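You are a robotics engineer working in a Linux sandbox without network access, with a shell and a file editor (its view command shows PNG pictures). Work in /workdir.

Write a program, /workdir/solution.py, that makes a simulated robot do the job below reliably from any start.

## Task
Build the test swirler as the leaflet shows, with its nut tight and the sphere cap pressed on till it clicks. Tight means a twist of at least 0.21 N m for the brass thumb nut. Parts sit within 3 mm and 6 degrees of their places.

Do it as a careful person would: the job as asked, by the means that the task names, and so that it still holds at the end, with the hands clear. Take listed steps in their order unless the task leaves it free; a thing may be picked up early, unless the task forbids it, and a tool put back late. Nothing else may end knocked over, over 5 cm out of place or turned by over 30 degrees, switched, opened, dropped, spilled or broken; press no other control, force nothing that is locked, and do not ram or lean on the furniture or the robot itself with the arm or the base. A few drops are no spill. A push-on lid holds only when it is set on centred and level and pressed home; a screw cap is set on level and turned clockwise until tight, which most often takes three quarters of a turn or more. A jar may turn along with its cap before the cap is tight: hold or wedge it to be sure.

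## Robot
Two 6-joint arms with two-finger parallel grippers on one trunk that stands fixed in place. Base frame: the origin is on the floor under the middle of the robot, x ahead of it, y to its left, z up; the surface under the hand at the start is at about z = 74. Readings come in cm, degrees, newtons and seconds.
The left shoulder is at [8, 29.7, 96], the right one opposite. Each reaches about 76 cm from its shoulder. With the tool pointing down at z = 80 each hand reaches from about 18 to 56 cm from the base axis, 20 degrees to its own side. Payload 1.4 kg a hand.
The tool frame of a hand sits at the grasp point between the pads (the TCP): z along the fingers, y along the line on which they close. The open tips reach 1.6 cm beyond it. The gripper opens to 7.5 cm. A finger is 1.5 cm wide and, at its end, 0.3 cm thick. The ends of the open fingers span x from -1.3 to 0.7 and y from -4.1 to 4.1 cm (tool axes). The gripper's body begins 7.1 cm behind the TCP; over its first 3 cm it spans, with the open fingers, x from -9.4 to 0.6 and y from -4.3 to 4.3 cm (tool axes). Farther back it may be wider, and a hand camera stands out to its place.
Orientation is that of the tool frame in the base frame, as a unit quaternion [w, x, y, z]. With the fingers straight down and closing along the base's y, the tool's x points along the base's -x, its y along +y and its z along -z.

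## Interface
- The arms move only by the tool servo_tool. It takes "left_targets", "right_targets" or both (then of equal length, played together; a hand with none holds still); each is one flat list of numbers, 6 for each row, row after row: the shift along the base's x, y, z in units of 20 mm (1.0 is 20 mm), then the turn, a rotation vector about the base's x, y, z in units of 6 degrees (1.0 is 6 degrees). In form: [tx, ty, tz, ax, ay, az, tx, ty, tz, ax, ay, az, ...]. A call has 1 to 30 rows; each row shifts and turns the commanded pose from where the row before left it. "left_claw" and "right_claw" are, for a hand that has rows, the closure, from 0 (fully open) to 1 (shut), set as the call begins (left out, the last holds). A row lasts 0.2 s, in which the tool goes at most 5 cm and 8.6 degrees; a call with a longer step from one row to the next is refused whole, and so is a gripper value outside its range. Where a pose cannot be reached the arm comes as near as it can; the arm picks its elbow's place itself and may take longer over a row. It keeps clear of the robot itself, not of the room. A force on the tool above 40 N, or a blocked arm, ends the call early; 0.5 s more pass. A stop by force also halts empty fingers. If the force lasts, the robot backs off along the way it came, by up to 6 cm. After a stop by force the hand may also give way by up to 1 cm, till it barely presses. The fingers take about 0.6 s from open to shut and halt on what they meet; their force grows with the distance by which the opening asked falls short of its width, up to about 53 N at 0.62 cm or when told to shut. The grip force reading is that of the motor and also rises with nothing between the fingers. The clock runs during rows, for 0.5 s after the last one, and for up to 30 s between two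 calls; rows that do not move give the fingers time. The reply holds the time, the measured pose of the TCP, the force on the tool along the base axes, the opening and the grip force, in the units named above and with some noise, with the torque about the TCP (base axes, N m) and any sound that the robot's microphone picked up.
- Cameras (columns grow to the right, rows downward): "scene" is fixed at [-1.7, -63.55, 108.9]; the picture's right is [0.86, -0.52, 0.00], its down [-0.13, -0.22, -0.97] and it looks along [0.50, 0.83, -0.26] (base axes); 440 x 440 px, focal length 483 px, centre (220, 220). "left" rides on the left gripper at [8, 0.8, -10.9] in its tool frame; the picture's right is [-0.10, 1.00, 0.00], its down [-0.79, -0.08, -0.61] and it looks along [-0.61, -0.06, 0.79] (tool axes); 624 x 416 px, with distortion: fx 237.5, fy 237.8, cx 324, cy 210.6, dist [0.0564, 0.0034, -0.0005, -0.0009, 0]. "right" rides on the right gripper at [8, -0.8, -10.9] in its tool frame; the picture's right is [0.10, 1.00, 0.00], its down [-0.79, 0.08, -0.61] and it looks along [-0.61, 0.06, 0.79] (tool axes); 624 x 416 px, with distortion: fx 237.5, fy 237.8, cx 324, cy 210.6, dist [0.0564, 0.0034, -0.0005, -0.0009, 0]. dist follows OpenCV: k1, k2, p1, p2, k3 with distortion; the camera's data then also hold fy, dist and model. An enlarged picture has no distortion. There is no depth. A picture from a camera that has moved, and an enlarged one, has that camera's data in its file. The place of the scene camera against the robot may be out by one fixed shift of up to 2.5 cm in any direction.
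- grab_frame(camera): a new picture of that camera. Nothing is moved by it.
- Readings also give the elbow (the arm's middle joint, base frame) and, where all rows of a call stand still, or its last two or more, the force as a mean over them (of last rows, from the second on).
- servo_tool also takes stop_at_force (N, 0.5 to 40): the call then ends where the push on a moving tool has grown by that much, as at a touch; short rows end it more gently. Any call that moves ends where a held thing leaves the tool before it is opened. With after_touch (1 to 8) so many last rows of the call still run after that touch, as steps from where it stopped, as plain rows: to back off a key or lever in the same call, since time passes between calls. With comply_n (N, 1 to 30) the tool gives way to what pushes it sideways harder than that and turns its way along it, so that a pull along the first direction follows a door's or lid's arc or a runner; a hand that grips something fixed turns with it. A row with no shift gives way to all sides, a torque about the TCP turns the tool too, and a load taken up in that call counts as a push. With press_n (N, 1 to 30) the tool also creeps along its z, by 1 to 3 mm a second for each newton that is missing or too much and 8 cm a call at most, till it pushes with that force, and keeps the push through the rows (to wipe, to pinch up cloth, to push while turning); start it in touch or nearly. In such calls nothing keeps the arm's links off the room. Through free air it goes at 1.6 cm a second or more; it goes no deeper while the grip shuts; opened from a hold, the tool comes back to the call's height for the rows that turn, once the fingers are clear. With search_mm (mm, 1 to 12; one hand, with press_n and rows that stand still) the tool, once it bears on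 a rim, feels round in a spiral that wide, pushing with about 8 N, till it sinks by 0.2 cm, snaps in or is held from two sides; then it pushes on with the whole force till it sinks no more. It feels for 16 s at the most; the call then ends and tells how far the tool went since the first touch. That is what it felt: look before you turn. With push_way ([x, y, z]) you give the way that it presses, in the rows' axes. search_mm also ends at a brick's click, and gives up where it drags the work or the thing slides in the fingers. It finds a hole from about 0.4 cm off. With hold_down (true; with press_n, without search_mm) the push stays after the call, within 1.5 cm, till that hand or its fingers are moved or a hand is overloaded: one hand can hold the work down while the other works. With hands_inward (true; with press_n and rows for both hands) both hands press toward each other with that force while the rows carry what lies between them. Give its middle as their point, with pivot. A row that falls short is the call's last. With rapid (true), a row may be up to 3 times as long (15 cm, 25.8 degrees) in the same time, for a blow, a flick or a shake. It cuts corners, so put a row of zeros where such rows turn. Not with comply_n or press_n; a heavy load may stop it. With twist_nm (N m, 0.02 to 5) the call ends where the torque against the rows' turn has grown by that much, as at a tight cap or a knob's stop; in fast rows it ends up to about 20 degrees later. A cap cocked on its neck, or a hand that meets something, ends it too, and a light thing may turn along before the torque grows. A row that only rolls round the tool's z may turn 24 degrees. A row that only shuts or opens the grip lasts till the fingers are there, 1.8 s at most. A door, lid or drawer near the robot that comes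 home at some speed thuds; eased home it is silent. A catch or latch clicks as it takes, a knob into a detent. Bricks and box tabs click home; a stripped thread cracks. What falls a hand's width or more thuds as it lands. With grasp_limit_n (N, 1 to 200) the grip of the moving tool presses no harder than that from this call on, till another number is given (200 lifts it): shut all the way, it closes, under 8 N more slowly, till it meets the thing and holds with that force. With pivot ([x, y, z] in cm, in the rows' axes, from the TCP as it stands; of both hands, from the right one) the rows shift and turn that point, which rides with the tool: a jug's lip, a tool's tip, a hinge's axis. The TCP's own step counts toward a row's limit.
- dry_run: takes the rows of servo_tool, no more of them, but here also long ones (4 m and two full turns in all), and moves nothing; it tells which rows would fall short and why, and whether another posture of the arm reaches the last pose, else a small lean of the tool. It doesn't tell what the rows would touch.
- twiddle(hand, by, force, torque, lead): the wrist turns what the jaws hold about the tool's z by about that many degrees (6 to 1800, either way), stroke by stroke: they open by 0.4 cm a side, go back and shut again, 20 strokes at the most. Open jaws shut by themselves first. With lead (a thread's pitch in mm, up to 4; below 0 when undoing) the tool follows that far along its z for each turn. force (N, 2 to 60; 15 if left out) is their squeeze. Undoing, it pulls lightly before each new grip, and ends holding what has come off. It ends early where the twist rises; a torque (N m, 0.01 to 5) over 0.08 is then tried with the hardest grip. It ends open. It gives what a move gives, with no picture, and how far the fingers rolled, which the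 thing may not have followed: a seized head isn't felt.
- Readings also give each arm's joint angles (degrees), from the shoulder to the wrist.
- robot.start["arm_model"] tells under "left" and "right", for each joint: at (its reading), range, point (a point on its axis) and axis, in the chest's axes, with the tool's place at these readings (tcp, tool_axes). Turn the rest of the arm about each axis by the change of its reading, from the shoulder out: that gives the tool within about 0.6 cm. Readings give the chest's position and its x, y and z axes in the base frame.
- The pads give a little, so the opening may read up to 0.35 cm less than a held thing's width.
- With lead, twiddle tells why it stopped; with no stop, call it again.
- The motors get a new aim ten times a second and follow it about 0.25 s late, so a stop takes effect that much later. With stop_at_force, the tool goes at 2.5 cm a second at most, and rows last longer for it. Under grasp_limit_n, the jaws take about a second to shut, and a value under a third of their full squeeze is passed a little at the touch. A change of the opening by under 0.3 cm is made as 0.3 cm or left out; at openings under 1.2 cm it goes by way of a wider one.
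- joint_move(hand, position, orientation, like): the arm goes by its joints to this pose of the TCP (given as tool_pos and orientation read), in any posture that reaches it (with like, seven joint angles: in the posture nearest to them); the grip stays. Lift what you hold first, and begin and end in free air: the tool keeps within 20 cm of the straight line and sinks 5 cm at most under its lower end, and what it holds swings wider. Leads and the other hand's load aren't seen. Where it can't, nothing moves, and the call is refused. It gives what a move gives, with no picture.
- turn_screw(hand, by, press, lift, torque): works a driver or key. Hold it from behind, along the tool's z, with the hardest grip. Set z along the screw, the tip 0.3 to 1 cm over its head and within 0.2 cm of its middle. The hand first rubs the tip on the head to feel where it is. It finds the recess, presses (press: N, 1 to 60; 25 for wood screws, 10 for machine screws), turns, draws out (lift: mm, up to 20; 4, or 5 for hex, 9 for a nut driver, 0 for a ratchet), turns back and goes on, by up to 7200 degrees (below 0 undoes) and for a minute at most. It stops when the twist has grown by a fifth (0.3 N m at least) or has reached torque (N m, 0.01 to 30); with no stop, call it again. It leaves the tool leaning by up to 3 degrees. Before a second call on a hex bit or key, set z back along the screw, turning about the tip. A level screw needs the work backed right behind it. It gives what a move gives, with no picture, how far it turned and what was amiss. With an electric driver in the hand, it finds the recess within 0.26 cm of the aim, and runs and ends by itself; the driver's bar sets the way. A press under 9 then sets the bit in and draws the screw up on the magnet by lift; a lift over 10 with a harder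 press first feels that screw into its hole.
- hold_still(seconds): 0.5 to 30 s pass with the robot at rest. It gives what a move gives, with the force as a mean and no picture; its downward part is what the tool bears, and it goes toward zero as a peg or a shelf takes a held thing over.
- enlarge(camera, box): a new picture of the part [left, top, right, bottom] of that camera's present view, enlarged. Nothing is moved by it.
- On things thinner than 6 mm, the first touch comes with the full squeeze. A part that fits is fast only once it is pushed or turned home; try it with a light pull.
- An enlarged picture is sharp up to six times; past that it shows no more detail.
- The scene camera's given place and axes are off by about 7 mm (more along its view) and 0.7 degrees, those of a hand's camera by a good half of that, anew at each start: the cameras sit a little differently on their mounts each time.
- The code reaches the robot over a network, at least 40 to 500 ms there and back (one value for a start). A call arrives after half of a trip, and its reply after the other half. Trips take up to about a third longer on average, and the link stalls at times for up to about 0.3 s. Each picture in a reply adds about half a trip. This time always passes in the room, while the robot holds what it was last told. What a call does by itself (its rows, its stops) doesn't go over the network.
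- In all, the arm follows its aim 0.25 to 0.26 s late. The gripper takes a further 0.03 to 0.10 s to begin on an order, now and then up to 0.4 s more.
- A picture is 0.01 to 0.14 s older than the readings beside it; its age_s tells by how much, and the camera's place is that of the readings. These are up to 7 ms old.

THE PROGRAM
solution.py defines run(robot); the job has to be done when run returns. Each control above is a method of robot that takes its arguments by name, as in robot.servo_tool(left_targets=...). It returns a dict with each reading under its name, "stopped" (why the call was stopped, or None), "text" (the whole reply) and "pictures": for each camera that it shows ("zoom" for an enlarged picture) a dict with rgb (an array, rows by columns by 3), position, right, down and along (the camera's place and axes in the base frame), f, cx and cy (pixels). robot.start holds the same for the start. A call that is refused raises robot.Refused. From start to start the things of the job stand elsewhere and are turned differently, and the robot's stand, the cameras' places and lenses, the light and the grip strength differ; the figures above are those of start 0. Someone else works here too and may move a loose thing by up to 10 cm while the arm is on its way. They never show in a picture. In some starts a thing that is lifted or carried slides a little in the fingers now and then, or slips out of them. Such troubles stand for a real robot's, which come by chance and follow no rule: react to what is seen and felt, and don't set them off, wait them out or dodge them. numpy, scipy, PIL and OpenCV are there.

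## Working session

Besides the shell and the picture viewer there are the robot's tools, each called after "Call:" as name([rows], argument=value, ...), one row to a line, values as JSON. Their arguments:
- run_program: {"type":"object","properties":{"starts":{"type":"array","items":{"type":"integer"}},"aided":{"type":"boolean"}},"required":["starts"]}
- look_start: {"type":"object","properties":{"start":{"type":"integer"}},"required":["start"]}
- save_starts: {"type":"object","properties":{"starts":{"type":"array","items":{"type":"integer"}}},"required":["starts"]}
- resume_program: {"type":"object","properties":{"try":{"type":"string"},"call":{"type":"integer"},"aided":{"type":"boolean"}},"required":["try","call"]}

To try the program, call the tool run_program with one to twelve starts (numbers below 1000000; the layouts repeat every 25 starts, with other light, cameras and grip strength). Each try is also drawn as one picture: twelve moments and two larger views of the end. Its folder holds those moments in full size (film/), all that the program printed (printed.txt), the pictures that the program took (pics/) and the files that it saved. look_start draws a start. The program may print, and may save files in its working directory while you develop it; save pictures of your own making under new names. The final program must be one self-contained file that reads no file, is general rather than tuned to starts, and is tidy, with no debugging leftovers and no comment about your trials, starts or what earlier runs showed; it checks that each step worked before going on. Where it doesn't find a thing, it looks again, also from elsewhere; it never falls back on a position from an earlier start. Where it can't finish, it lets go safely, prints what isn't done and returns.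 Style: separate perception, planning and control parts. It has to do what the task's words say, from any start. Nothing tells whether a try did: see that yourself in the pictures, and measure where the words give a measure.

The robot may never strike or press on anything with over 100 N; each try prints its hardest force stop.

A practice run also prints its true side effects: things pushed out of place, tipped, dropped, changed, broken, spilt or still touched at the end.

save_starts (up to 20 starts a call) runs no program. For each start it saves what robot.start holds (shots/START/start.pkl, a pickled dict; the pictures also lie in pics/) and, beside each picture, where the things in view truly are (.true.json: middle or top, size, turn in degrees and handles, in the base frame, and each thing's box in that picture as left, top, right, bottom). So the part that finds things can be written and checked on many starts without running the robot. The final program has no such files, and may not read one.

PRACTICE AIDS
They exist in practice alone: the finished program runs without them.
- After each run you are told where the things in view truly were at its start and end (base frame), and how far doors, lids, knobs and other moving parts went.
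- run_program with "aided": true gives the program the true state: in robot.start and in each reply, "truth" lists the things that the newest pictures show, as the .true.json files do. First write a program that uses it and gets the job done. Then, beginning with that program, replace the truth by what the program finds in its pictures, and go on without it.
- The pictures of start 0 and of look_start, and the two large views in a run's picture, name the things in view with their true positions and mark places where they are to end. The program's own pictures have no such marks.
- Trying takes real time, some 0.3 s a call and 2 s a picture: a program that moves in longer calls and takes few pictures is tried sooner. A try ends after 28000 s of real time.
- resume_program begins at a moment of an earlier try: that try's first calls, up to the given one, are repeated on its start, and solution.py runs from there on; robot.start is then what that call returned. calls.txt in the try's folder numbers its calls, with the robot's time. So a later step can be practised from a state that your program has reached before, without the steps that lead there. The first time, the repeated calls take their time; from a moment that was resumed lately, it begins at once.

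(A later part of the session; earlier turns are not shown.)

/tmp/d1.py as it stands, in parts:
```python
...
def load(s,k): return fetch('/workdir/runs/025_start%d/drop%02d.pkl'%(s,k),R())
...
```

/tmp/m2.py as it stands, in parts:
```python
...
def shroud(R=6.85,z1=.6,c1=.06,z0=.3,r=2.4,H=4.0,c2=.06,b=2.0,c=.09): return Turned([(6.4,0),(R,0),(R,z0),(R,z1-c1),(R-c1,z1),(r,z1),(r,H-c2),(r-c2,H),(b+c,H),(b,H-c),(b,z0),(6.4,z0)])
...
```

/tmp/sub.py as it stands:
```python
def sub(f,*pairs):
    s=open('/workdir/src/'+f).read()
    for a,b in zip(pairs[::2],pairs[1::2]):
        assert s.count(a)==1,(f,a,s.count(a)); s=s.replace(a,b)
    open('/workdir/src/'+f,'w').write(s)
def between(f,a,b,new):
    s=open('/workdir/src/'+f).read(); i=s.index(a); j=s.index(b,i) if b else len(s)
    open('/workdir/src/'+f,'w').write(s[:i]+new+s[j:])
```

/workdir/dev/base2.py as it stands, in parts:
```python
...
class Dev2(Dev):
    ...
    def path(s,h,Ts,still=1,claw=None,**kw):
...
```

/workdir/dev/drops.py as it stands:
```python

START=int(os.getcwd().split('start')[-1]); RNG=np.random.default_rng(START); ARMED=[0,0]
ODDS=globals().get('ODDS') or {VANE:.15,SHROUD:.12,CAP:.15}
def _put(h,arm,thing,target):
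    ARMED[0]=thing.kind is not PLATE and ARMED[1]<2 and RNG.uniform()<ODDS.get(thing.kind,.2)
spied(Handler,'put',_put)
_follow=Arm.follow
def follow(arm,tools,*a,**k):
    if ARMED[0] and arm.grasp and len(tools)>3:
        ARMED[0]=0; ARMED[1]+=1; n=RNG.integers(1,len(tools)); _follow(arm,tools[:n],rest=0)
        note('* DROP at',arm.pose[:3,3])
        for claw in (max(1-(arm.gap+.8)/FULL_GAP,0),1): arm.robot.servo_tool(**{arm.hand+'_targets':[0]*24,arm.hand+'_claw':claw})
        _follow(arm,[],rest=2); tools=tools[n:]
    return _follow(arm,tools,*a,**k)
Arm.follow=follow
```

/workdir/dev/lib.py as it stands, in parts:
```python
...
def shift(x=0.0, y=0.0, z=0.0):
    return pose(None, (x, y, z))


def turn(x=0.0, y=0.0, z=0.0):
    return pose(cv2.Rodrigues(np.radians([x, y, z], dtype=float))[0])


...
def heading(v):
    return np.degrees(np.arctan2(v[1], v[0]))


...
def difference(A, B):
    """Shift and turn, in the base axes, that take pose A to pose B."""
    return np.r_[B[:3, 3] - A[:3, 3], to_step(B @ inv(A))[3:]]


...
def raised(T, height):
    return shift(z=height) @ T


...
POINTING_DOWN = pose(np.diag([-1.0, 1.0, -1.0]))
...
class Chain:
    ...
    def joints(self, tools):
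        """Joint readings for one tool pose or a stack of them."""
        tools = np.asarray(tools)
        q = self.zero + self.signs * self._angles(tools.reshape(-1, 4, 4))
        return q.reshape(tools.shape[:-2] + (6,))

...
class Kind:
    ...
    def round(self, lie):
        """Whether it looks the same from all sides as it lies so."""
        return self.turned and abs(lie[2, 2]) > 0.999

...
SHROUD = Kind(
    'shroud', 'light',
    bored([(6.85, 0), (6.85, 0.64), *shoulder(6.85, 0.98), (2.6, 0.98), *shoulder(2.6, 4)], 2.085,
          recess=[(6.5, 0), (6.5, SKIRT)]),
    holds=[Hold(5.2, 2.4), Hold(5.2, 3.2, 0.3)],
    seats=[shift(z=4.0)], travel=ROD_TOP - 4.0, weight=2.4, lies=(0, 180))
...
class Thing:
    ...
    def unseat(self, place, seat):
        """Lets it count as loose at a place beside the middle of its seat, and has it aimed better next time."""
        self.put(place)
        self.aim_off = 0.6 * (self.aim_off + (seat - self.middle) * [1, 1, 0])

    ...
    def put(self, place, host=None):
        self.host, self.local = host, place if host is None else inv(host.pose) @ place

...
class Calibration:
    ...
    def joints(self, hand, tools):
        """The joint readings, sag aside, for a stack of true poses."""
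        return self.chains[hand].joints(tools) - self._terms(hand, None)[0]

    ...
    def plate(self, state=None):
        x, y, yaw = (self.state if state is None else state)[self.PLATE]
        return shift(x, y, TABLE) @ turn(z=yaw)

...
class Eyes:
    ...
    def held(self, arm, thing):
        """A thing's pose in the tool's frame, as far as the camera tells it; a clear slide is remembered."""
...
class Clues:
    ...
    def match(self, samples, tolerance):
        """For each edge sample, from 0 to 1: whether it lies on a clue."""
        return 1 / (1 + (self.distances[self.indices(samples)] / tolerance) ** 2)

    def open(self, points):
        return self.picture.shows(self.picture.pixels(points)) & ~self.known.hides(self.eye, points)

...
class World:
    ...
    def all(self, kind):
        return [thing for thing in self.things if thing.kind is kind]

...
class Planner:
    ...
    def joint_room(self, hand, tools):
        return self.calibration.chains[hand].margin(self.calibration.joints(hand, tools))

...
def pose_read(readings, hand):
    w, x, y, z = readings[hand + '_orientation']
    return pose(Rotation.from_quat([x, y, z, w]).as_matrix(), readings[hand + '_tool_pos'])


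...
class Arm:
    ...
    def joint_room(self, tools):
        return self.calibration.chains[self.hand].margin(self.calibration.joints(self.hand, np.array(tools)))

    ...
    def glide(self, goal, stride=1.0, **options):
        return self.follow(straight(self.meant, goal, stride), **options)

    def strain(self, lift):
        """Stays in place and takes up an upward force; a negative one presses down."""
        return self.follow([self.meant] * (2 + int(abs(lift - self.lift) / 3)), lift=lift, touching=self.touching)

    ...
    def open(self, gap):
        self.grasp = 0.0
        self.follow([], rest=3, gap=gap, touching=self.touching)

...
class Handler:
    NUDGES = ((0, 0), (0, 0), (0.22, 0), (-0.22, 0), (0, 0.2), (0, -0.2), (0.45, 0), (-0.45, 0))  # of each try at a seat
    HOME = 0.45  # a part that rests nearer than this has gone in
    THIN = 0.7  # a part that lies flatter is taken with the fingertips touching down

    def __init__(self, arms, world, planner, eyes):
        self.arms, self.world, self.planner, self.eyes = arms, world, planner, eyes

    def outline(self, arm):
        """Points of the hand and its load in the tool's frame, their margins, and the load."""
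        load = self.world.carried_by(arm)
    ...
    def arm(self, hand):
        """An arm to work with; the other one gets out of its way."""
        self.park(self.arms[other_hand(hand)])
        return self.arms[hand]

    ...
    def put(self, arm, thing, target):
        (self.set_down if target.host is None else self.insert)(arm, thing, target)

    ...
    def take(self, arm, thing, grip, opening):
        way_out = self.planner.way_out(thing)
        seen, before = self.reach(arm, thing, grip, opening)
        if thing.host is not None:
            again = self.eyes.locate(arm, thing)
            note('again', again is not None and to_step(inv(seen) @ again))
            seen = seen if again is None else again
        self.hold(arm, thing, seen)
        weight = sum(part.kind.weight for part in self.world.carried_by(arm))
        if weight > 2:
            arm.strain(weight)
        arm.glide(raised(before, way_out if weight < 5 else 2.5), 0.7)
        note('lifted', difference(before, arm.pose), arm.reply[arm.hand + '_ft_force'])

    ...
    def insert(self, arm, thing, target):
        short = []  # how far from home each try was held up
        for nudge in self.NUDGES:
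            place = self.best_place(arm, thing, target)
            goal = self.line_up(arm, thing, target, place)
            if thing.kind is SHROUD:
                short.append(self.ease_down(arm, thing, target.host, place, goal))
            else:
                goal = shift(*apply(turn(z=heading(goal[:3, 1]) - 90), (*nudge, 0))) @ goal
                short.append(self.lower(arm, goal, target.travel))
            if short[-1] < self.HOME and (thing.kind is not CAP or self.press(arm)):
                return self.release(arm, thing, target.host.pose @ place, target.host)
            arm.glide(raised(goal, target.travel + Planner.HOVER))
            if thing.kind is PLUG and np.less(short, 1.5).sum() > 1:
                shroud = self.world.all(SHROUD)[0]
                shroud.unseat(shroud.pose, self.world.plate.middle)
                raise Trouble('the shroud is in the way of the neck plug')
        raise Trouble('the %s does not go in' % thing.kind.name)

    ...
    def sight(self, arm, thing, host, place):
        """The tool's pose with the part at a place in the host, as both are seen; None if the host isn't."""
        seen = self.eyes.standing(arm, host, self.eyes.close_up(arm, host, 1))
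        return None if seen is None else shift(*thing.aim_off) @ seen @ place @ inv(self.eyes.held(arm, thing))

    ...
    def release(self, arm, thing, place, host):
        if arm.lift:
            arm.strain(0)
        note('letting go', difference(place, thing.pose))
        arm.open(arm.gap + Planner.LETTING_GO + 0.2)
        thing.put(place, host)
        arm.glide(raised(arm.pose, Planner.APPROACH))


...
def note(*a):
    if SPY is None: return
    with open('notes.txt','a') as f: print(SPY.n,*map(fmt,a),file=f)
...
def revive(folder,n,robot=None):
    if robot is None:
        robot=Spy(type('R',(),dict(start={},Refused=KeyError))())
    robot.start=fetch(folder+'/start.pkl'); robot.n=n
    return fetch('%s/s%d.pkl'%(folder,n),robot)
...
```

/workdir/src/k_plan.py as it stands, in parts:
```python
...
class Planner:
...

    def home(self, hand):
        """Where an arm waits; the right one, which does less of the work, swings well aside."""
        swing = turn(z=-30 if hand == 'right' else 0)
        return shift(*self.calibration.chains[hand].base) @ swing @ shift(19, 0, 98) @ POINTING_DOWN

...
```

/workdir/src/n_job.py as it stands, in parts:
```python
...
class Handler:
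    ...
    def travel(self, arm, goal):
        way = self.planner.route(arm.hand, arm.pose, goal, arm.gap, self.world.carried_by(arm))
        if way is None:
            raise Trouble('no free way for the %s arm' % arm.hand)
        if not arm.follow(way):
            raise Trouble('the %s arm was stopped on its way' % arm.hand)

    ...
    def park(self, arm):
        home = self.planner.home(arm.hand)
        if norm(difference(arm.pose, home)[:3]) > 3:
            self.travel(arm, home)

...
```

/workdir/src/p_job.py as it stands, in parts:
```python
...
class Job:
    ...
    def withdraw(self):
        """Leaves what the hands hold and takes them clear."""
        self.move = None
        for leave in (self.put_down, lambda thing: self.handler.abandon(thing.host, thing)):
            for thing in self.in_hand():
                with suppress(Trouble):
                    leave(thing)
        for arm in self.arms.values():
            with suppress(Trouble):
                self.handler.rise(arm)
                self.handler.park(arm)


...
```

```bash
cd /workdir; dev/brief.sh runs/033_start10[3467] runs/033_start11? | grep -E '===|\{|in1\.[0-9] in1|slid|end' | cut -c1-420
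```

```text
=== runs/033_start103
279 vane(49,30)l c0.5 w0.5 l0/0 >plate {289 * DROP at [49.52 30.17 84.10]} {292 !! TROUBLE a part has slipped out of the left hand} {308 * inspected vane [49.60 30.03 75.50] 10 -> 0.62 [48.12 30.77 75.84] 89.89} {320 * inspected vane [48.12 30.77 75.84] 3 -> 0.63 [48.09 30.83 75.82] 90.01}
336 vane(27,10)l c2.9 w3.6 l35/55 >plate {351 STOP stopped in row 7 (left hand): the force on the tool changed} in1.2 in0.3 s(0.03 0.05 0.03 0)
362 vane(49,38)l c0.7 w3.6 l0/0 >plate {371 !! TROUBLE a part has slipped out of the left hand} {387 * inspected vane [48.74 37.86 75.50] 10 -> 0.59 [49.21 38.06 76.45] 0.65} {399 * inspected vane [49.21 38.06 76.45] 3 -> 0.62 [49.08 37.97 76.55] 0.58}
419 vane(46,40)l c1.9 w3.6 l0/0 >plate slid(0.07 -0.51 -1) in0.4 s(0.02 0.01 0.02 1)
441 vane(56,35)l c0.8 w3.6 l15/15 >rack in1.3 in1.3 in1.3 in0.4 s(-0.13 0.09 0.14 2)
567 shroud(47,-7)l c1.3 w5.2 l25/25 >plate {577 * DROP at [45.20 -8.36 87.33]} {578 HEARD thud} {580 !! TROUBLE a part has slipped out of the left hand} {596 * inspected shroud [45.99 -9.05 75.50] 10 -> 0.77 [46.74 -7.98 75.79] 0.27} {608 * inspected shroud [46.74 -7.98 75.79] 3 -> 0.78 [46.81 -7.97 75.90] 0.19}
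608 shroud(47,-8)l c1.3 w5.2 l25/25 >plate {625 * closer [-0.17 -0.06 -0.01 0.39 0.24 0.15]} sFalse {643 * checked 4 [0.08 0.13 -0.04 0.07 0.30 0.00] 0.191814}
698 nut(36,-21)l c1.5 w3.0 l35/35 >plate in1.1 {723 STOP stopped in row 10 (left hand): the force on the tool changed} in1.3 in1.4 in0.2 h-0.1 s(-0.08 0.02 -0.03 1) turned 2316 gain 0.38
871 cap(27,13)l c0.6 w2.0 l0/0 >plate in0.4 {892 HEARD snap} {892 pressed 12 snap [1.0, -1.2, 11.3]} s(0.05 0.13 0.09 0)
897 ## end 1929.90 cpu 404.51
=== runs/033_start104
185 vane(53,30)l c0.4 w0.5 l0/0 >plate {196 * DROP at [46.68 7.82 84.46]} {199 !! TROUBLE a part has slipped out of the left hand} {215 * inspected vane [46.71 7.68 75.50] 10 -> 0.58 [51.71 -6.54 74.22] 85.00} {229 * inspected vane [51.71 -6.54 75.50] 3 -> 0.88 [51.64 -7.08 74.17] 89.85}
337 vane(58,35)l c2.0 w0.5 l15/15 >plate {348 * DROP at [53.24 9.38 81.47]} {351 !! TROUBLE a part has slipped out of the left hand} {367 * inspected vane [53.25 9.41 75.50] 10 -> 0.68 [53.14 9.53 76.26] 179.91} {379 * inspected vane [53.14 9.53 76.26] 3 -> 0.81 [53.15 9.54 76.14] 0.17}
522 shroud(48,-17)l c1.7 w5.2 l42/42 >plate {539 * closer [-0.11 -0.00 0.01 -0.28 -0.19 0.05]} sFalse {554 * checked 4 [-0.02 0.15 0.02 -0.02 0.10 -0.00] 0.16787599}
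794 cap(30,20)l c0.7 w2.0 l0/0 >plate in0.5 {810 HEARD snap} {810 pressed 9 snap [1.2, -1.7, 9.9]} s(0.01 -0.02 0.05 0)
815 ## end 1697.60 cpu 323.57
=== runs/033_start106
132 vane(45,36)l c0.3 w0.5 l0/0 >plate {143 * DROP at [48.04 27.82 84.28]} {146 !! TROUBLE a part has slipped out of the left hand} {162 * inspected vane [48.09 27.66 75.50] 10 -> 0.24 [46.75 39.03 76.24] 120.16} {174 * inspected vane [48.09 27.66 82.54] 3 -> 0.14 [54.61 22.69 84.34] 94.71} {204 * inspected vane [45.50 9.04 75.50] 3 -> 0.91 [45.49 6.91 74.47] 90.14}
204 vane(45,7)l c3.3 w3.6 l35/55 >rack slid(-0.06 0.00 4) in0.3 s(0.08 0.04 0.09 0)
241 vane(48,36)l c0.4 w0.5 l0/0 >plate {252 * DROP at [48.72 33.21 84.61]} {255 !! TROUBLE a part has slipped out of the left hand} {271 * inspected vane [48.73 33.34 75.50] 10 -> 0.53 [48.75 33.42 77.54] 0.71} {283 * inspected vane [48.75 33.42 77.54] 3 -> 0.53 [48.65 33.48 77.74] 179.71}
283 vane(49,33)l c0.4 w0.5 l0/0 >plate slid(0.00 -0.27 -0) in0.9 in0.3 s(0.06 0.00 0.17 0)
494 shroud(48,-7)l c1.4 w5.2 l25/25 >plate {511 * closer [0.02 0.07 0.06 -0.11 0.04 0.33]} sFalse {525 * checked 4 [0.04 -0.02 0.00 -0.04 0.12 0.00] 0.08}
568 nut(32,-20)r c0.8 w3.0 l0/0 >plate {572 !! TROUBLE the nut is not where it was} {586 * inspected nut [31.92 -19.81 75.50] 10 -> 0.89 [27.97 -23.49 74.76] 0.39} {598 * inspected nut [27.97 -23.49 75.50] 3 -> 0.97 [27.82 -23.44 74.93] 1.06}
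770 cap(43,13)l c0.6 w2.0 l0/0 >plate in0.3 {787 HEARD snap} {787 pressed 9 snap [-0.2, -0.7, 9.3]} s(-0.01 -0.06 0.04 0)
792 ## end 1892.60 cpu 333.04
=== runs/033_start107
172 vane(48,20)l c0.4 w3.6 l0/0 >plate in0.9 in1.3 in1.3 in0.3 s(0.03 -0.01 0.13 1)
238 vane(49,27)l c0.7 w0.5 l0/0 >plate {249 * DROP at [48.84 26.80 84.20]} {252 !! TROUBLE a part has slipped out of the left hand} {268 * inspected vane [48.79 26.93 75.50] 10 -> 0.74 [48.91 26.47 75.64] 90.02} {280 * inspected vane [48.91 26.47 75.64] 3 -> 0.86 [48.91 26.55 75.73] 89.99}
381 vane(41,21)l c1.8 w3.6 l0/0 >plate {391 * DROP at [40.68 16.63 83.26]} {394 !! TROUBLE a part has slipped out of the left hand} {410 * inspected vane [40.78 16.80 75.50] 10 -> 0.68 [38.66 15.33 75.56] 90.81} {422 * inspected vane [38.66 15.33 75.56] 3 -> 0.82 [38.57 15.31 75.92] 90.28}
462 vane(48,20)l c1.8 w3.6 l0/0 >plate in1.4 in1.3 in1.3 in1.4 in0.4 s(0.01 0.07 0.16 0)
531 vane(37,21)l c0.5 w0.5 l0/0 >plate in1.3 in1.3 in1.4 in0.3 s(-0.06 -0.02 0.18 0)
580 shroud(48,-13)l c1.6 w5.2 l35/35 >plate {597 * closer [-0.14 -0.13 -0.00 0.11 0.42 -0.01]} sFalse {612 * checked 4 [0.17 0.11 0.05 -0.03 0.06 -0.00] 0.22787598}
612 plug(70,24)l c2.1 w2.2 l42/42 >plate in0.3 h0.6 in0.1 h0.6 {641 !! TROUBLE the shroud is in the way of the neck plug}
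647 shroud(41,7)l c1.4 w5.2 l25/25 >plate {667 * closer [-0.07 -0.15 -0.01 0.17 0.10 0.18]} sFalse {683 * checked 4 [0.12 -0.11 0.06 -0.02 0.13 -0.00] 0.19999999}
683 plug(36,-13)l c1.0 w2.2 l15/15 >plate in0.2 h0.5 in0.1 h0.5 {711 !! TROUBLE the shroud is in the way of the neck plug}
717 shroud(41,7)l c1.3 w5.2 l25/25 >plate {734 * closer [-0.10 -0.10 0.22 -0.02 0.50 0.25]} sFalse {752 * checked 4 [0.06 -0.03 0.07 -0.12 0.20 0.00] 0.12793799}
968 cap(33,-1)l c0.7 w2.0 l0/0 >plate in0.4 {985 HEARD snap} {985 pressed 9 snap [2.6, -1.3, 10.5]} s(0.03 0.03 0.10 0)
990 ## end 2130.80 cpu 383.07
=== runs/033_start110
237 vane(51,35)l c0.6 w0.5 l0/0 >plate {247 * DROP at [52.43 21.59 84.79]} {250 !! TROUBLE a part has slipped out of the left hand} {266 * inspected vane [52.53 21.60 75.50] 10 -> 0.62 [52.55 21.73 76.14] 0.40} {278 * inspected vane [52.55 21.73 76.14] 3 -> 0.84 [52.50 21.63 76.27] 179.74}
278 vane(52,22)l c0.5 w0.5 l0/0 >rack {287 * DROP at [51.78 31.48 82.23]} {290 !! TROUBLE a part has slipped out of the left hand} {306 * inspected vane [51.73 31.47 75.50] 10 -> 0.76 [46.93 39.35 75.36] 110.26} {318 * inspected vane [46.93 39.35 75.50] 3 -> 0.86 [46.94 39.47 75.39] 69.84}
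318 vane(47,39)l c4.0 w3.6 l29/42 >rack in1.1 in1.1 in1.2 in0.3 s(0.08 -0.06 0.02 2)
413 vane(60,35)l c1.0 w3.6 l25/25 >rack in1.2 in1.1 in1.3 in0.3 s(-0.03 0.17 -0.00 2)
590 shroud(53,-5)l c1.6 w5.2 l35/35 >plate {593 !! TROUBLE the shroud is not where it was} {607 * inspected shroud [52.94 -5.38 75.50] 10 -> 0.79 [51.77 -10.52 75.83] 0.15} {619 * inspected shroud [51.77 -10.52 75.83] 3 -> 0.81 [51.67 -10.58 75.74] 0.36}
619 shroud(52,-11)l c1.7 w5.2 l42/42 >plate {638 * closer [-0.12 0.03 0.01 -0.19 0.26 -0.07]} sFalse {654 * checked 4 [0.11 -0.01 -0.05 0.03 0.06 0.00] 0.15181398}
841 cap(40,3)l c0.7 w2.0 l0/0 >plate in0.4 {863 HEARD snap} {863 pressed 9 snap [0.3, 0.7, 8.9]} s(-0.04 -0.01 0.05 1)
868 ## end 1876.40 cpu 362.16
=== runs/033_start111
129 hub(31,39)l c1.3 w2.0 l25/25 >plate {138 * DROP at [39.98 20.64 88.09]} {141 !! TROUBLE a part has slipped out of the left hand} {157 * inspected hub [39.78 20.14 75.50] 10 -> 0.66 [34.72 23.38 75.47] 104.03} {169 * inspected hub [34.72 23.38 75.50] 3 -> 0.70 [34.56 23.41 75.37] 104.28}
201 vane(39,35)l c0.3 w0.5 l0/0 >plate {211 * DROP at [48.57 24.30 85.10]} {214 !! TROUBLE a part has slipped out of the left hand} {230 * inspected vane [48.51 24.14 75.50] 10 -> 0.61 [39.40 22.72 74.23] 89.94} {242 * inspected vane [39.40 22.72 75.50] 3 -> 0.67 [39.23 22.68 74.37] 90.40}
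257 vane(32,24)l c3.1 w3.6 l35/125 >plate slid(-0.06 -0.16 4) {272 STOP stopped in row 7 (left hand): the force on the tool changed} in1.1 slid(-0.04 -0.16 4) in1.3 slid(-0.07 -0.16 4) in1.3 slid(-0.05 -0.16 4) {303 STOP stopped in row 6 (left hand): the force on the tool changed} in1.3 slid(-0.06 -0.16 4) in1.3 slid(-0.06 -0.15 4) in1.3 slid(-0.07 -0.16 4) in1.3 slid(-0.05 -0.16 4) in0.3 s(-0.03 0.02 -0.12 0)
377 vane(50,28)l c0.5 w3.6 l0/0 >plate in1.4 in1.4 in1.4 in0.5 s(-0.01 0.04 0.03 1)
534 shroud(47,-7)l c1.3 w5.2 l25/25 >plate {551 * closer [-0.19 -0.19 0.04 -0.02 0.14 -0.30]} sFalse {565 * checked 4 [0.13 -0.05 -0.01 0.03 0.21 0.00] 0.17999999}
756 cap(35,0)l c0.6 w2.0 l0/0 >plate in0.3 {777 HEARD snap} {777 pressed 9 snap [0.7, 0.2, 9.0]} s(-0.00 0.00 0.05 1)
782 ## end 1616.40 cpu 343.56
```

View /workdir/runs/033_start106/film.png

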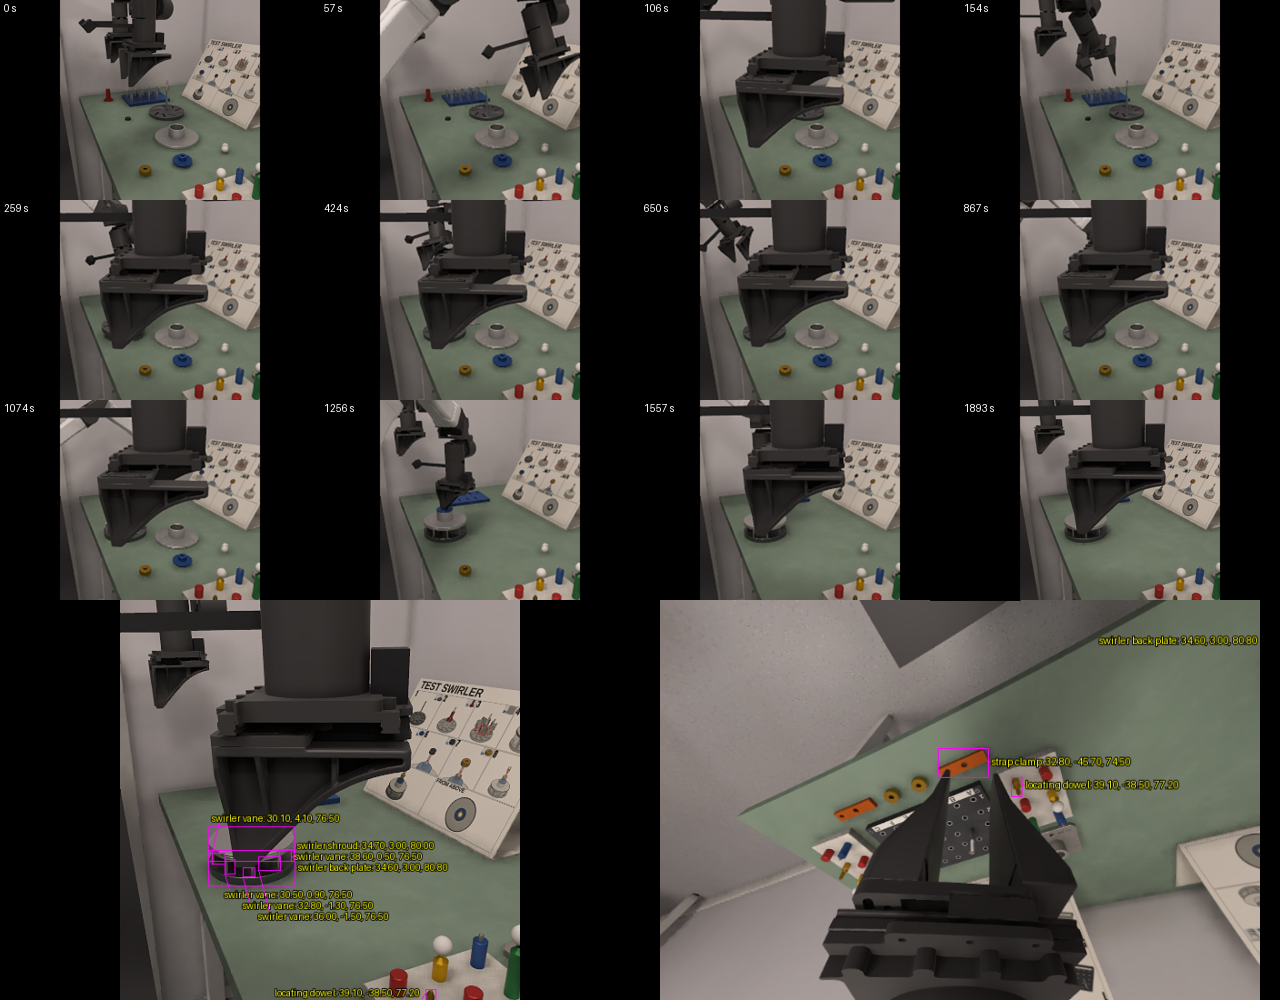

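```bash
cd /workdir; cat > /tmp/st.py <<'E'
import re,glob,collections,numpy as np
C=collections.defaultdict(list)
for f in sorted(glob.glob('runs/0[23][713]_start*/notes.txt')):
    if f[5:8] not in('027','031','033'): continue
    cur=None
    for l in open(f):
        p=l.split()
        if len(p)<2 or not p[0].isdigit(): continue
        v=lambda i=0:[float(x) for x in re.findall(r'\[([^\]]*)\]',l)[i].replace(',',' ').split()]
        if p[1]=='==':
            m=re.match(r'\d+ == (.*?) \[(\S+) (\S+) \S+\] (\w)\w+ cost (\S+) w (\S+) lean (\S+) (\S+) to (.*)',l)
            cur=[f[5:-10],p[0],[]]; 
            if m[9][0]!='[': C[(m[1],float(m[6])%10//1,int(float(m[7])>10),int(10<float(m[8])<170))].append(cur)
        elif p[1]=='in' and cur: cur[2].append(v()[2])
for k in sorted(C):
    n=[len(c[2]) for c in C[k]]
    print(k,len(n),sorted(collections.Counter(n).items()))
E
python3 /tmp/st.py; grep -h -B12 'checked 4' runs/033_start102/notes.txt | head -40 | cut -c1-200
```

```text
('collar', 2.0, 0, 0) 28 [(0, 3), (1, 25)]
('collar', 2.0, 1, 1) 2 [(1, 2)]
('hub', 2.0, 1, 1) 41 [(0, 9), (1, 29), (2, 2), (3, 1)]
('neck plug', 2.0, 0, 0) 23 [(1, 12), (2, 6), (3, 1), (6, 1), (8, 3)]
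('neck plug', 2.0, 1, 1) 15 [(0, 1), (1, 5), (2, 3), (4, 5), (6, 1)]
('nut', 2.0, 0, 0) 17 [(0, 2), (1, 13), (2, 1), (3, 1)]
('nut', 2.0, 1, 1) 14 [(0, 2), (1, 3), (2, 2), (4, 6), (8, 1)]
('shroud', 5.0, 1, 1) 40 [(0, 26), (1, 14)]
('sphere cap', 2.0, 0, 0) 24 [(1, 21), (2, 2), (4, 1)]
('sphere cap', 2.0, 1, 1) 1 [(2, 1)]
('vane', 0.0, 0, 0) 211 [(0, 23), (1, 165), (2, 19), (4, 4)]
('vane', 0.0, 1, 1) 36 [(0, 11), (1, 18), (2, 4), (3, 2), (4, 1)]
('vane', 3.0, 0, 0) 86 [(0, 10), (1, 58), (2, 10), (4, 6), (5, 2)]
('vane', 3.0, 1, 1) 57 [(0, 2), (1, 35), (2, 8), (4, 10), (8, 1), (11, 1)]
463   route -0.99 14
465   fit back plate 0.54 298 [-0.03 0.06 0.09 0.20 -0.03 1.20]
465   fit shroud 0.69 782 [0.18 -0.21 -0.21 -0.33 -0.10 0.00]
465   route -0.80 17
467   fit back plate 0.57 524 [0.08 0.23 -0.12 -0.13 -0.10 -1.38]
467   fit shroud 0.71 859 [0.14 -0.19 -0.03 0.28 0.07 0.00]
467   route -0.80 9
469   fit back plate 0.68 504 [-0.04 -0.25 -0.00 0.02 -0.24 0.21]
469   fit shroud 0.73 864 [0.17 -0.18 -0.01 0.21 0.26 0.00]
469   route -0.80 11
471   fit back plate 0.60 535 [0.08 -0.24 0.19 0.20 -0.56 -0.27]
471   fit shroud 0.74 827 [0.20 -0.16 -0.05 -0.00 0.33 0.00]
471 * checked 4 [0.25 -0.02 -0.07 -0.07 0.13 0.00] 0.28
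--
527   route -1.02 12
529   fit back plate 0.61 290 [-0.07 -0.14 -0.12 -0.56 -0.08 -0.52]
529   fit shroud 0.66 844 [0.07 0.11 0.16 0.32 -0.39 0.00]
529   route -0.80 17
531   fit back plate 0.61 490 [0.07 -0.03 0.13 0.14 -0.53 -0.09]
531   fit shroud 0.73 884 [0.05 0.06 -0.02 -0.05 0.24 -0.00]
531   route -0.80 9
533   fit back plate 0.64 453 [0.03 0.27 0.00 -0.03 -0.12 0.74]
533   fit shroud 0.72 927 [0.04 0.05 -0.01 0.06 0.05 -0.00]
533   route -0.80 18
535   fit back plate 0.60 543 [-0.08 0.16 -0.20 -0.01 0.17 -0.56]
535   fit shroud 0.69 882 [-0.01 0.06 -0.01 0.07 0.16 0.00]
535 * checked 4 [-0.02 0.08 0.03 0.06 0.08 0.00] 0.115876
```

```bash
cd /workdir; cat > /tmp/st2.py <<'E'
import re,glob,collections,numpy as np,pickle,sys
sys.path.insert(0,'dev')
from lib import *
C=collections.defaultdict(list); S=[]
for f in sorted(glob.glob('runs/0[23][713]_start*/notes.txt')):
    if f[5:8] not in('027','031','033'): continue
    try: log={l[0]:l[3] for l in pickle.load(open(f[:-9]+'log.pkl','rb'))}
    except Exception: continue
    cur=None
    for l in open(f):
        p=l.split()
        if len(p)<2 or not p[0].isdigit(): continue
        v=lambda i=0:np.array([float(x) for x in re.findall(r'\[([^\]]*)\]',l)[i].replace(',',' ').split()])
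        n=int(p[0])
        if p[1]=='==':
            m=re.match(r'\d+ == (.*?) \[(\S+) (\S+) \S+\] (\w+) cost (\S+) w (\S+) lean (\S+) (\S+) to (.*)',l)
            cur=(m[1],float(m[6])%10//1,int(float(m[8])>10 and float(m[8])<170)); hand=m[4]; k=0; tilt=float(m[8])
        elif p[1]=='mouth' and cur:
            T=pose_read(log[n],hand); R=turn(z=heading(T[:3,1])-90)[:3,:3]; mouth=R.T@v()[:3]
        elif p[1]=='in' and cur:
            d=R.T@v()[:3]; nud=Handler.NUDGES[k%8]; k+=1
            C[cur].append((d[2]<.7,k,d[0]+nud[0],d[1]+nud[1],*mouth[:2],*nud))
        elif p[1]=='eased' and cur: last=v(); T=pose_read(log[n],hand); R=turn(z=heading(T[:3,1])-90)[:3,:3]
        elif p[1]=='letting' and cur: lg=v()
        elif p[1:3]==['*','checked'] and cur and cur[0]=='shroud':
            S.append(np.r_[tilt,(R.T@v()[:3])[:2],(R.T@last[:3]),(R.T@lg[:3])]); print(f[5:-10],n,S[-1].round(2))
print(np.median(S,0),np.std(S,0))
for k in sorted(C):
    a=np.array(C[k],float); ok=a[:,0]>0
    print(k,'ok',ok.sum(),a[ok,2:6].mean(0).round(2),a[ok,2:4].std(0).round(2),'fail',(~ok).sum(),a[~ok,2:6].mean(0).round(2) if (~ok).any() else '')
E
python3 /tmp/st2.py
```

```text
Traceback (most recent call last):
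  File "/tmp/st2.py", line 26, in <module>
    S.append(np.r_[tilt,(R.T@v()[:3])[:2],(R.T@last[:3]),(R.T@lg[:3])]); print(f[5:-10],n,S[-1].round(2))
                                               ^^^^
NameError: name 'last' is not defined. Did you mean: 'list'?
```

```bash
cd /workdir; sed -i "s/    cur=None/    cur=None; last=np.zeros(6)/" /tmp/st2.py; python3 /tmp/st2.py
```

```text
Traceback (most recent call last):
  File "/tmp/st2.py", line 26, in <module>
    S.append(np.r_[tilt,(R.T@v()[:3])[:2],(R.T@last[:3]),(R.T@lg[:3])]); print(f[5:-10],n,S[-1].round(2))
                                                              ^^
NameError: name 'lg' is not defined. Did you mean: 'log'?
```

```bash
cd /workdir; sed -i "s/    cur=None; last=np.zeros(6)/    cur=None; lg=last=np.zeros(6)/" /tmp/st2.py; python3 /tmp/st2.py
```

```text
027_start50 361 [25.    0.08  0.21  0.    0.    0.    0.    0.    0.  ]
027_start51 463 [25.    0.16  0.11  0.    0.    0.    0.    0.    0.  ]
027_start52 378 [25.    0.24  0.1   0.    0.    0.    0.    0.    0.  ]
027_start52 560 [25.    0.22 -0.03  0.    0.    0.    0.    0.    0.  ]
027_start53 538 [25.    0.16  0.15  0.    0.    0.    0.    0.    0.  ]
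027_start54 400 [42.    0.24  0.05  0.    0.    0.    0.    0.    0.  ]
027_start56 405 [25.    0.27  0.08  0.    0.    0.    0.    0.    0.  ]
027_start56 448 [25.    0.19 -0.04  0.    0.    0.    0.    0.    0.  ]
027_start57 378 [35.    0.27  0.04  0.    0.    0.    0.    0.    0.  ]
027_start57 413 [25.    0.2   0.04  0.    0.    0.    0.    0.    0.  ]
027_start58 429 [25.    0.01  0.14  0.    0.    0.    0.    0.    0.  ]
027_start59 554 [15.    0.22  0.08  0.    0.    0.    0.    0.    0.  ]
027_start60 527 [35.    0.22  0.05  0.    0.    0.    0.    0.    0.  ]
027_start61 429 [25.    0.24  0.01  0.    0.    0.    0.    0.    0.  ]
031_start77 425 [42.    0.03  0.14  0.02 -0.03  0.16  0.    0.06  0.1 ]
031_start78 416 [25.    0.05  0.02 -0.04  0.01  0.1   0.01  0.01  0.02]
031_start80 649 [48.    0.13 -0.11  0.05 -0.    0.51  0.06 -0.05  0.53]
031_start80 680 [25.   -0.12  0.02 -0.01  0.02  0.28 -0.18  0.01  0.04]
031_start82 406 [35.    0.15  0.01  0.01 -0.06  0.12  0.1   0.07  0.07]
031_start84 546 [25.   -0.02 -0.08 -0.    0.02  0.23 -0.06  0.03  0.18]
031_start86 564 [25.    0.01  0.01 -0.01 -0.04  0.23 -0.01  0.02  0.09]
033_start100 584 [25.    0.2   0.04  0.05  0.03  0.05  0.14 -0.    0.  ]
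033_start101 584 [25.    0.13  0.04  0.09  0.01  0.14  0.11  0.04  0.01]
033_start101 708 [25.    0.07  0.06  0.1   0.04  0.06  0.05  0.05 -0.01]
033_start102 471 [42.    0.25 -0.01  0.14 -0.02  0.16  0.24  0.02 -0.05]
033_start102 535 [25.   -0.04  0.07  0.03 -0.    0.22 -0.08 -0.05  0.01]
033_start103 643 [25.    0.04  0.15  0.    0.02  0.06 -0.02  0.03  0.01]
033_start104 554 [42.   -0.07  0.14  0.03 -0.    0.2  -0.13  0.06  0.05]
033_start105 503 [48.   -0.14  0.09 -0.02  0.02  0.21 -0.13  0.02 -0.03]
033_start105 567 [25.    0.09 -0.07 -0.03 -0.03  0.06  0.05  0.01 -0.02]
033_start106 525 [25.    0.04  0.02  0.02  0.04  0.21 -0.06  0.01  0.15]
033_start107 612 [35.    0.1   0.18 -0.02 -0.    0.09  0.01  0.14  0.03]
033_start107 683 [25.    0.16  0.    0.05 -0.01  0.21  0.14 -0.    0.06]
033_start107 752 [25.    0.07  0.    0.06 -0.    0.09  0.11  0.08  0.11]
033_start110 654 [42.    0.11  0.02  0.01 -0.02  0.05  0.07  0.08  0.05]
033_start111 565 [25.    0.14  0.02 -0.    0.04  0.12  0.1  -0.05 -0.04]
[25.    0.13  0.04  0.    0.    0.06  0.    0.    0.  ] [7.96 0.11 0.07 0.04 0.02 0.11 0.08 0.04 0.1 ]
('collar', 2.0, 0) ok 25 [0.   0.   0.01 0.  ] [0.05 0.04] fail 0 
('collar', 2.0, 1) ok 2 [-0.09  0.03 -0.    0.  ] [0.09 0.  ] fail 0 
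('hub', 2.0, 1) ok 31 [ 0.01 -0.03 -0.   -0.01] [0.06 0.05] fail 4 [ 0.35 -0.08  0.02  0.01]
('neck plug', 2.0, 0) ok 32 [-0.    0.02 -0.01  0.01] [0.08 0.09] fail 25 [ 0.01 -0.02  0.01 -0.  ]
('neck plug', 2.0, 1) ok 21 [-0.04 -0.02  0.01 -0.  ] [0.09 0.07] fail 16 [0.29 0.01 0.02 0.01]
('nut', 2.0, 0) ok 15 [-0.02  0.01  0.    0.01] [0.06 0.03] fail 3 [ 0.06 -0.06  0.01  0.03]
('nut', 2.0, 1) ok 11 [-0.17  0.01  0.03 -0.  ] [0.07 0.06] fail 28 [ 0.53 -0.   -0.01  0.01]
('shroud', 5.0, 1) ok 14 [ 0.02 -0.    0.01  0.01] [0.08 0.05] fail 0 
('sphere cap', 2.0, 0) ok 24 [-0.01 -0.    0.01 -0.01] [0.05 0.04] fail 5 [ 0.1  -0.05 -0.01  0.02]
('sphere cap', 2.0, 1) ok 1 [0.04 0.07 0.01 0.03] [0. 0.] fail 1 [ 0.06  0.07 -0.    0.04]
('vane', 0.0, 0) ok 184 [-0.01  0.02 -0.01 -0.  ] [0.05 0.05] fail 31 [ 0.1  -0.02 -0.01 -0.01]
('vane', 0.0, 1) ok 23 [ 0.01  0.03 -0.01  0.01] [0.09 0.05] fail 11 [ 0.21 -0.12  0.01 -0.03]
('vane', 3.0, 0) ok 73 [-0.03  0.01 -0.01  0.  ] [0.06 0.05] fail 36 [ 0.1  -0.05 -0.   -0.02]
('vane', 3.0, 1) ok 54 [ 0.02  0.   -0.   -0.01] [0.13 0.04] fail 55 [ 0.56  0.   -0.    0.01]
```

```bash
cd /workdir; cat > /tmp/st3.py <<'E'
import re,glob,collections,numpy as np,pickle,sys
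sys.path.insert(0,'dev')
from lib import *
S=[]
for f in sorted(glob.glob('runs/03[13]_start*/notes.txt')):
    try: log={l[0]:l[3] for l in pickle.load(open(f[:-9]+'log.pkl','rb'))}
    except Exception: continue
    cur=None
    for l in open(f):
        p=l.split()
        if len(p)<2 or not p[0].isdigit(): continue
        v=lambda i=0:np.array([float(x) for x in re.findall(r'\[([^\]]*)\]',l)[i].replace(',',' ').split()])
        n=int(p[0])
        if p[1]=='==':
            m=re.match(r'\d+ == (.*?) \[(\S+) (\S+) \S+\] (\w+) cost (\S+) w (\S+) lean (\S+) (\S+) to (.*)',l)
            cur=m[1]; hand=m[4]; tilt=float(m[8])
        elif cur!='shroud': continue
        elif p[1:4]==['fit','held','shroud']: held=v()
        elif p[1:4]==['fit','back','plate']: pl=v()
        elif p[1]=='eased': last=v(); T=pose_read(log[n],hand); R=turn(z=heading(T[:3,1])-90)[:3,:3]
        elif p[1]=='letting': lg=v(); mv=difference(T,pose_read(log[n],hand)); mv2=difference(T,pose_read(log[n+1],hand)); pl0=pl
        elif p[1:3]==['*','checked']:
            S.append(np.r_[(R.T@v()[:3])[:2],(R.T@last[:3])[:2],(R.T@lg[:3])[:2],(R.T@mv[:3])[:2],(R.T@held[:3])[:2],(R.T@held[3:])[:2]]); print(f[5:-10],n,S[-1].round(2))
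print(np.mean(S,0),np.std(S,0))
E
python3 /tmp/st3.py
```

```text
031_start77 425 [ 0.03  0.14  0.02 -0.03  0.    0.06 -0.02  0.04  0.   -0.03 -0.1   0.03]
031_start78 416 [ 0.05  0.02 -0.04  0.01  0.01  0.01  0.03 -0.02 -0.01 -0.01 -0.09 -0.03]
031_start80 649 [ 0.13 -0.11  0.05 -0.    0.06 -0.05 -0.03 -0.04 -0.03 -0.01 -0.02  0.27]
031_start80 680 [-0.12  0.02 -0.01  0.02 -0.18  0.01 -0.04 -0.02  0.   -0.01 -0.01 -0.04]
031_start82 406 [ 0.15  0.01  0.01 -0.06  0.1   0.07  0.11  0.04  0.04 -0.07 -0.03 -0.07]
031_start84 546 [-0.02 -0.08 -0.    0.02 -0.06  0.03 -0.03  0.05  0.    0.04 -0.13  0.01]
031_start86 564 [ 0.01  0.01 -0.01 -0.04 -0.01  0.02 -0.04  0.01 -0.06 -0.06 -0.03 -0.1 ]
033_start100 584 [ 0.2   0.04  0.05  0.03  0.14 -0.    0.08 -0.08  0.02 -0.05 -0.1  -0.02]
033_start101 584 [ 0.13  0.04  0.09  0.01  0.11  0.04 -0.02 -0.02 -0.02 -0.02 -0.1  -0.03]
033_start101 708 [ 0.07  0.06  0.1   0.04  0.05  0.05 -0.05 -0.04 -0.03 -0.02  0.11  0.03]
033_start102 471 [ 0.25 -0.01  0.14 -0.02  0.24  0.02  0.01 -0.01 -0.04 -0.02 -0.11  0.16]
033_start102 535 [-0.04  0.07  0.03 -0.   -0.08 -0.05  0.   -0.04 -0.03 -0.02 -0.07 -0.04]
033_start103 643 [ 0.04  0.15  0.    0.02 -0.02  0.03 -0.04 -0.02 -0.03  0.   -0.01  0.06]
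033_start104 554 [-0.07  0.14  0.03 -0.   -0.13  0.06 -0.16 -0.03 -0.02 -0.06 -0.04 -0.09]
033_start105 503 [-0.14  0.09 -0.02  0.02 -0.13  0.02 -0.14 -0.06 -0.04 -0.06  0.04  0.05]
033_start105 567 [ 0.09 -0.07 -0.03 -0.03  0.05  0.01  0.02  0.04  0.   -0.06 -0.    0.03]
033_start106 525 [ 0.04  0.02  0.02  0.04 -0.06  0.01 -0.04 -0.03  0.05 -0.01 -0.03 -0.05]
033_start107 612 [ 0.1   0.18 -0.02 -0.    0.01  0.14  0.04 -0.    0.01 -0.12 -0.02 -0.08]
033_start107 683 [ 0.16  0.    0.05 -0.01  0.14 -0.    0.07  0.03 -0.03 -0.11 -0.04  0.  ]
033_start107 752 [ 0.07  0.    0.06 -0.    0.11  0.08  0.08  0.01 -0.06 -0.12 -0.08  0.13]
033_start110 654 [ 0.11  0.02  0.01 -0.02  0.07  0.08  0.06  0.08  0.03 -0.    0.04  0.15]
033_start111 565 [ 0.14  0.02 -0.    0.04  0.1  -0.05  0.07 -0.13 -0.02 -0.04 -0.04  0.03]
[ 0.06  0.03  0.02  0.    0.02  0.03 -0.   -0.01 -0.01 -0.04 -0.04  0.02] [0.1  0.07 0.04 0.03 0.1  0.04 0.07 0.05 0.03 0.04 0.06 0.09]
```

```bash
cd /workdir; cat > /tmp/e.py <<'E'
import sys; sys.path.insert(0,'/tmp'); from sub import *
sub('n_job.py',"""    NUDGES = ((0, 0), (0, 0), (0.22, 0), (-0.22, 0), (0, 0.2), (0, -0.2), (0.45, 0), (-0.45, 0))  # of each try at a seat
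""","""    NUDGES = ((0, 0), (-0.12, 0), (-0.25, 0), (0.15, 0),  # of each try at a seat: along the pads, and across
              (-0.1, 0.2), (-0.1, -0.2), (-0.45, 0), (0.35, 0))
    HEAVY = 5.0  # N
""",
"way_out if weight < 5 else 2.5","way_out if weight < self.HEAVY else 2.5",
"""        if arm.lift:
            arm.strain(0)
        note('letting go'""","""        if arm.lift > self.HEAVY:
            arm.strain(0)
        note('letting go'""",
"""        thing.put(place, host)
        arm.glide(raised(arm.pose, Planner.APPROACH))
""","""        thing.put(place, host)
        arm.glide(raised(arm.pose, Planner.APPROACH), lift=0)
""",
"shift(*thing.aim_off) @ seen @ place","seen @ place",
"""                shroud = self.world.all(SHROUD)[0]
                shroud.unseat(shroud.pose, self.world.plate.middle)
""","""                shroud = self.world.all(SHROUD)[0]
                shroud.put(shroud.pose)
""")
E
grep -n "aim_off\|unseat" src/*.py; python3 - <<'E'
import sys; sys.path.insert(0,'dev')
from lib import *
j=revive('runs/033_start100',98); p=j.handler.planner
for z in (98,101,104,107):
  for r in (19,22):
    T=shift(*p.calibration.chains['right'].base)@turn(z=-30)@shift(r,0,z)@POINTING_DOWN
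    print(z,r,p.joint_room('right',T[None]),p.calibration.joints('right',T[None]))
print(p.calibration.chains['right'].limits)
E
```

```text
src/e_kit.py:167:        self.aim_off = np.zeros(3)  # makes up for where it has missed its seat
src/e_kit.py:176:    def unseat(self, place, seat):
src/e_kit.py:179:        self.aim_off = 0.6 * (self.aim_off + (seat - self.middle) * [1, 1, 0])
src/n_job.py:137:                shroud.unseat(shroud.pose, self.world.plate.middle)
src/n_job.py:157:        return None if seen is None else shift(*thing.aim_off) @ seen @ place @ inv(self.eyes.held(arm, thing))
src/o_scout.py:192:            thing.unseat(place, thing.middle)
98 19 [10.3] [[-30.07  -7.92 112.13  77.7   89.12  -1.34]]
98 22 [10.91] [[-30.07  -1.38 106.19  77.09  89.12  -1.34]]
101 19 [3.53] [[-30.07  -7.56 104.99  84.47  89.12  -1.34]]
101 22 [4.09] [[-30.07  -1.08  99.07  83.91  89.12  -1.34]]
104 19 [-3.24] [[-30.07  -6.43  97.09  91.24  89.12  -1.34]]
104 22 [-2.81] [[-30.07   0.01  91.09  90.81  89.12  -1.34]]
107 19 [-10.15] [[-30.07  -4.51  88.26  98.15  89.12  -1.34]]
107 22 [-9.94] [[-30.07   1.94  82.02  97.94  89.12  -1.34]]
[[-148.  173.]
 [ -88.  118.]
 [   2.  175.]
 [ -88.   88.]
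 [   2.  178.]
 [-118.  118.]]
```

```bash
cd /workdir; cat > /tmp/e.py <<'E'
import sys; sys.path.insert(0,'/tmp'); from sub import *
sub('n_job.py',"""    NUDGES = ((0, 0), (0, 0), (0.22, 0), (-0.22, 0), (0, 0.2), (0, -0.2), (0.45, 0), (-0.45, 0))  # of each try at a seat
""","""    NUDGES = ((0, 0), (-0.12, 0), (-0.25, 0), (0.15, 0),  # of each try at a seat: along the pads, and across
              (-0.1, 0.2), (-0.1, -0.2), (-0.45, 0), (0.35, 0))
    HEAVY = 5.0  # N
""",
"way_out if weight < 5 else 2.5","way_out if weight < self.HEAVY else 2.5",
"""        if arm.lift:
            arm.strain(0)
        note('letting go'""","""        if arm.lift > self.HEAVY:
            arm.strain(0)
        note('letting go'""",
"""        thing.put(place, host)
        arm.glide(raised(arm.pose, Planner.APPROACH))
""","""        thing.put(place, host)
        arm.glide(raised(arm.pose, Planner.APPROACH), lift=0)
""")
sub('e_kit.py',"0.6 * (self.aim_off + (seat","0.4 * (self.aim_off + (seat")
sub('k_plan.py','''    def home(self, hand):
        """Where an arm waits; the right one, which does less of the work, swings well aside."""
        swing = turn(z=-30 if hand == 'right' else 0)
''','''    def home(self, hand, aside=30):
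        """Where an arm waits; the right one, which does less of the work, swings aside."""
        swing = turn(z=-aside if hand == 'right' else 0)
''')
sub('p_job.py',"""                self.handler.park(arm)
""","""                self.handler.travel(arm, self.handler.planner.home(arm.hand, aside=0))
""")
E
python3 /tmp/e.py; grep -n "def sub" -A12 /tmp/sub.py; sed -i 's/ARMED\[0\]=thing.kind is not PLATE and /ARMED[0]=/' dev/drops.py; dev/build.sh; echo "ODDS={VANE:.03,SHROUD:.25,CAP:.25,PLATE:.25,PLUG:.35,COLLAR:.35,NUT:.35,HUB:.2}" >> solution.py; cat dev/drops.py >> solution.py
```

```text
1:def sub(f,*pairs):
2-    s=open('/workdir/src/'+f).read()
3-    for a,b in zip(pairs[::2],pairs[1::2]):
4-        assert s.count(a)==1,(f,a,s.count(a)); s=s.replace(a,b)
5-    open('/workdir/src/'+f,'w').write(s)
6-def between(f,a,b,new):
7-    s=open('/workdir/src/'+f).read(); i=s.index(a); j=s.index(b,i) if b else len(s)
8-    open('/workdir/src/'+f,'w').write(s[:i]+new+s[j:])
```

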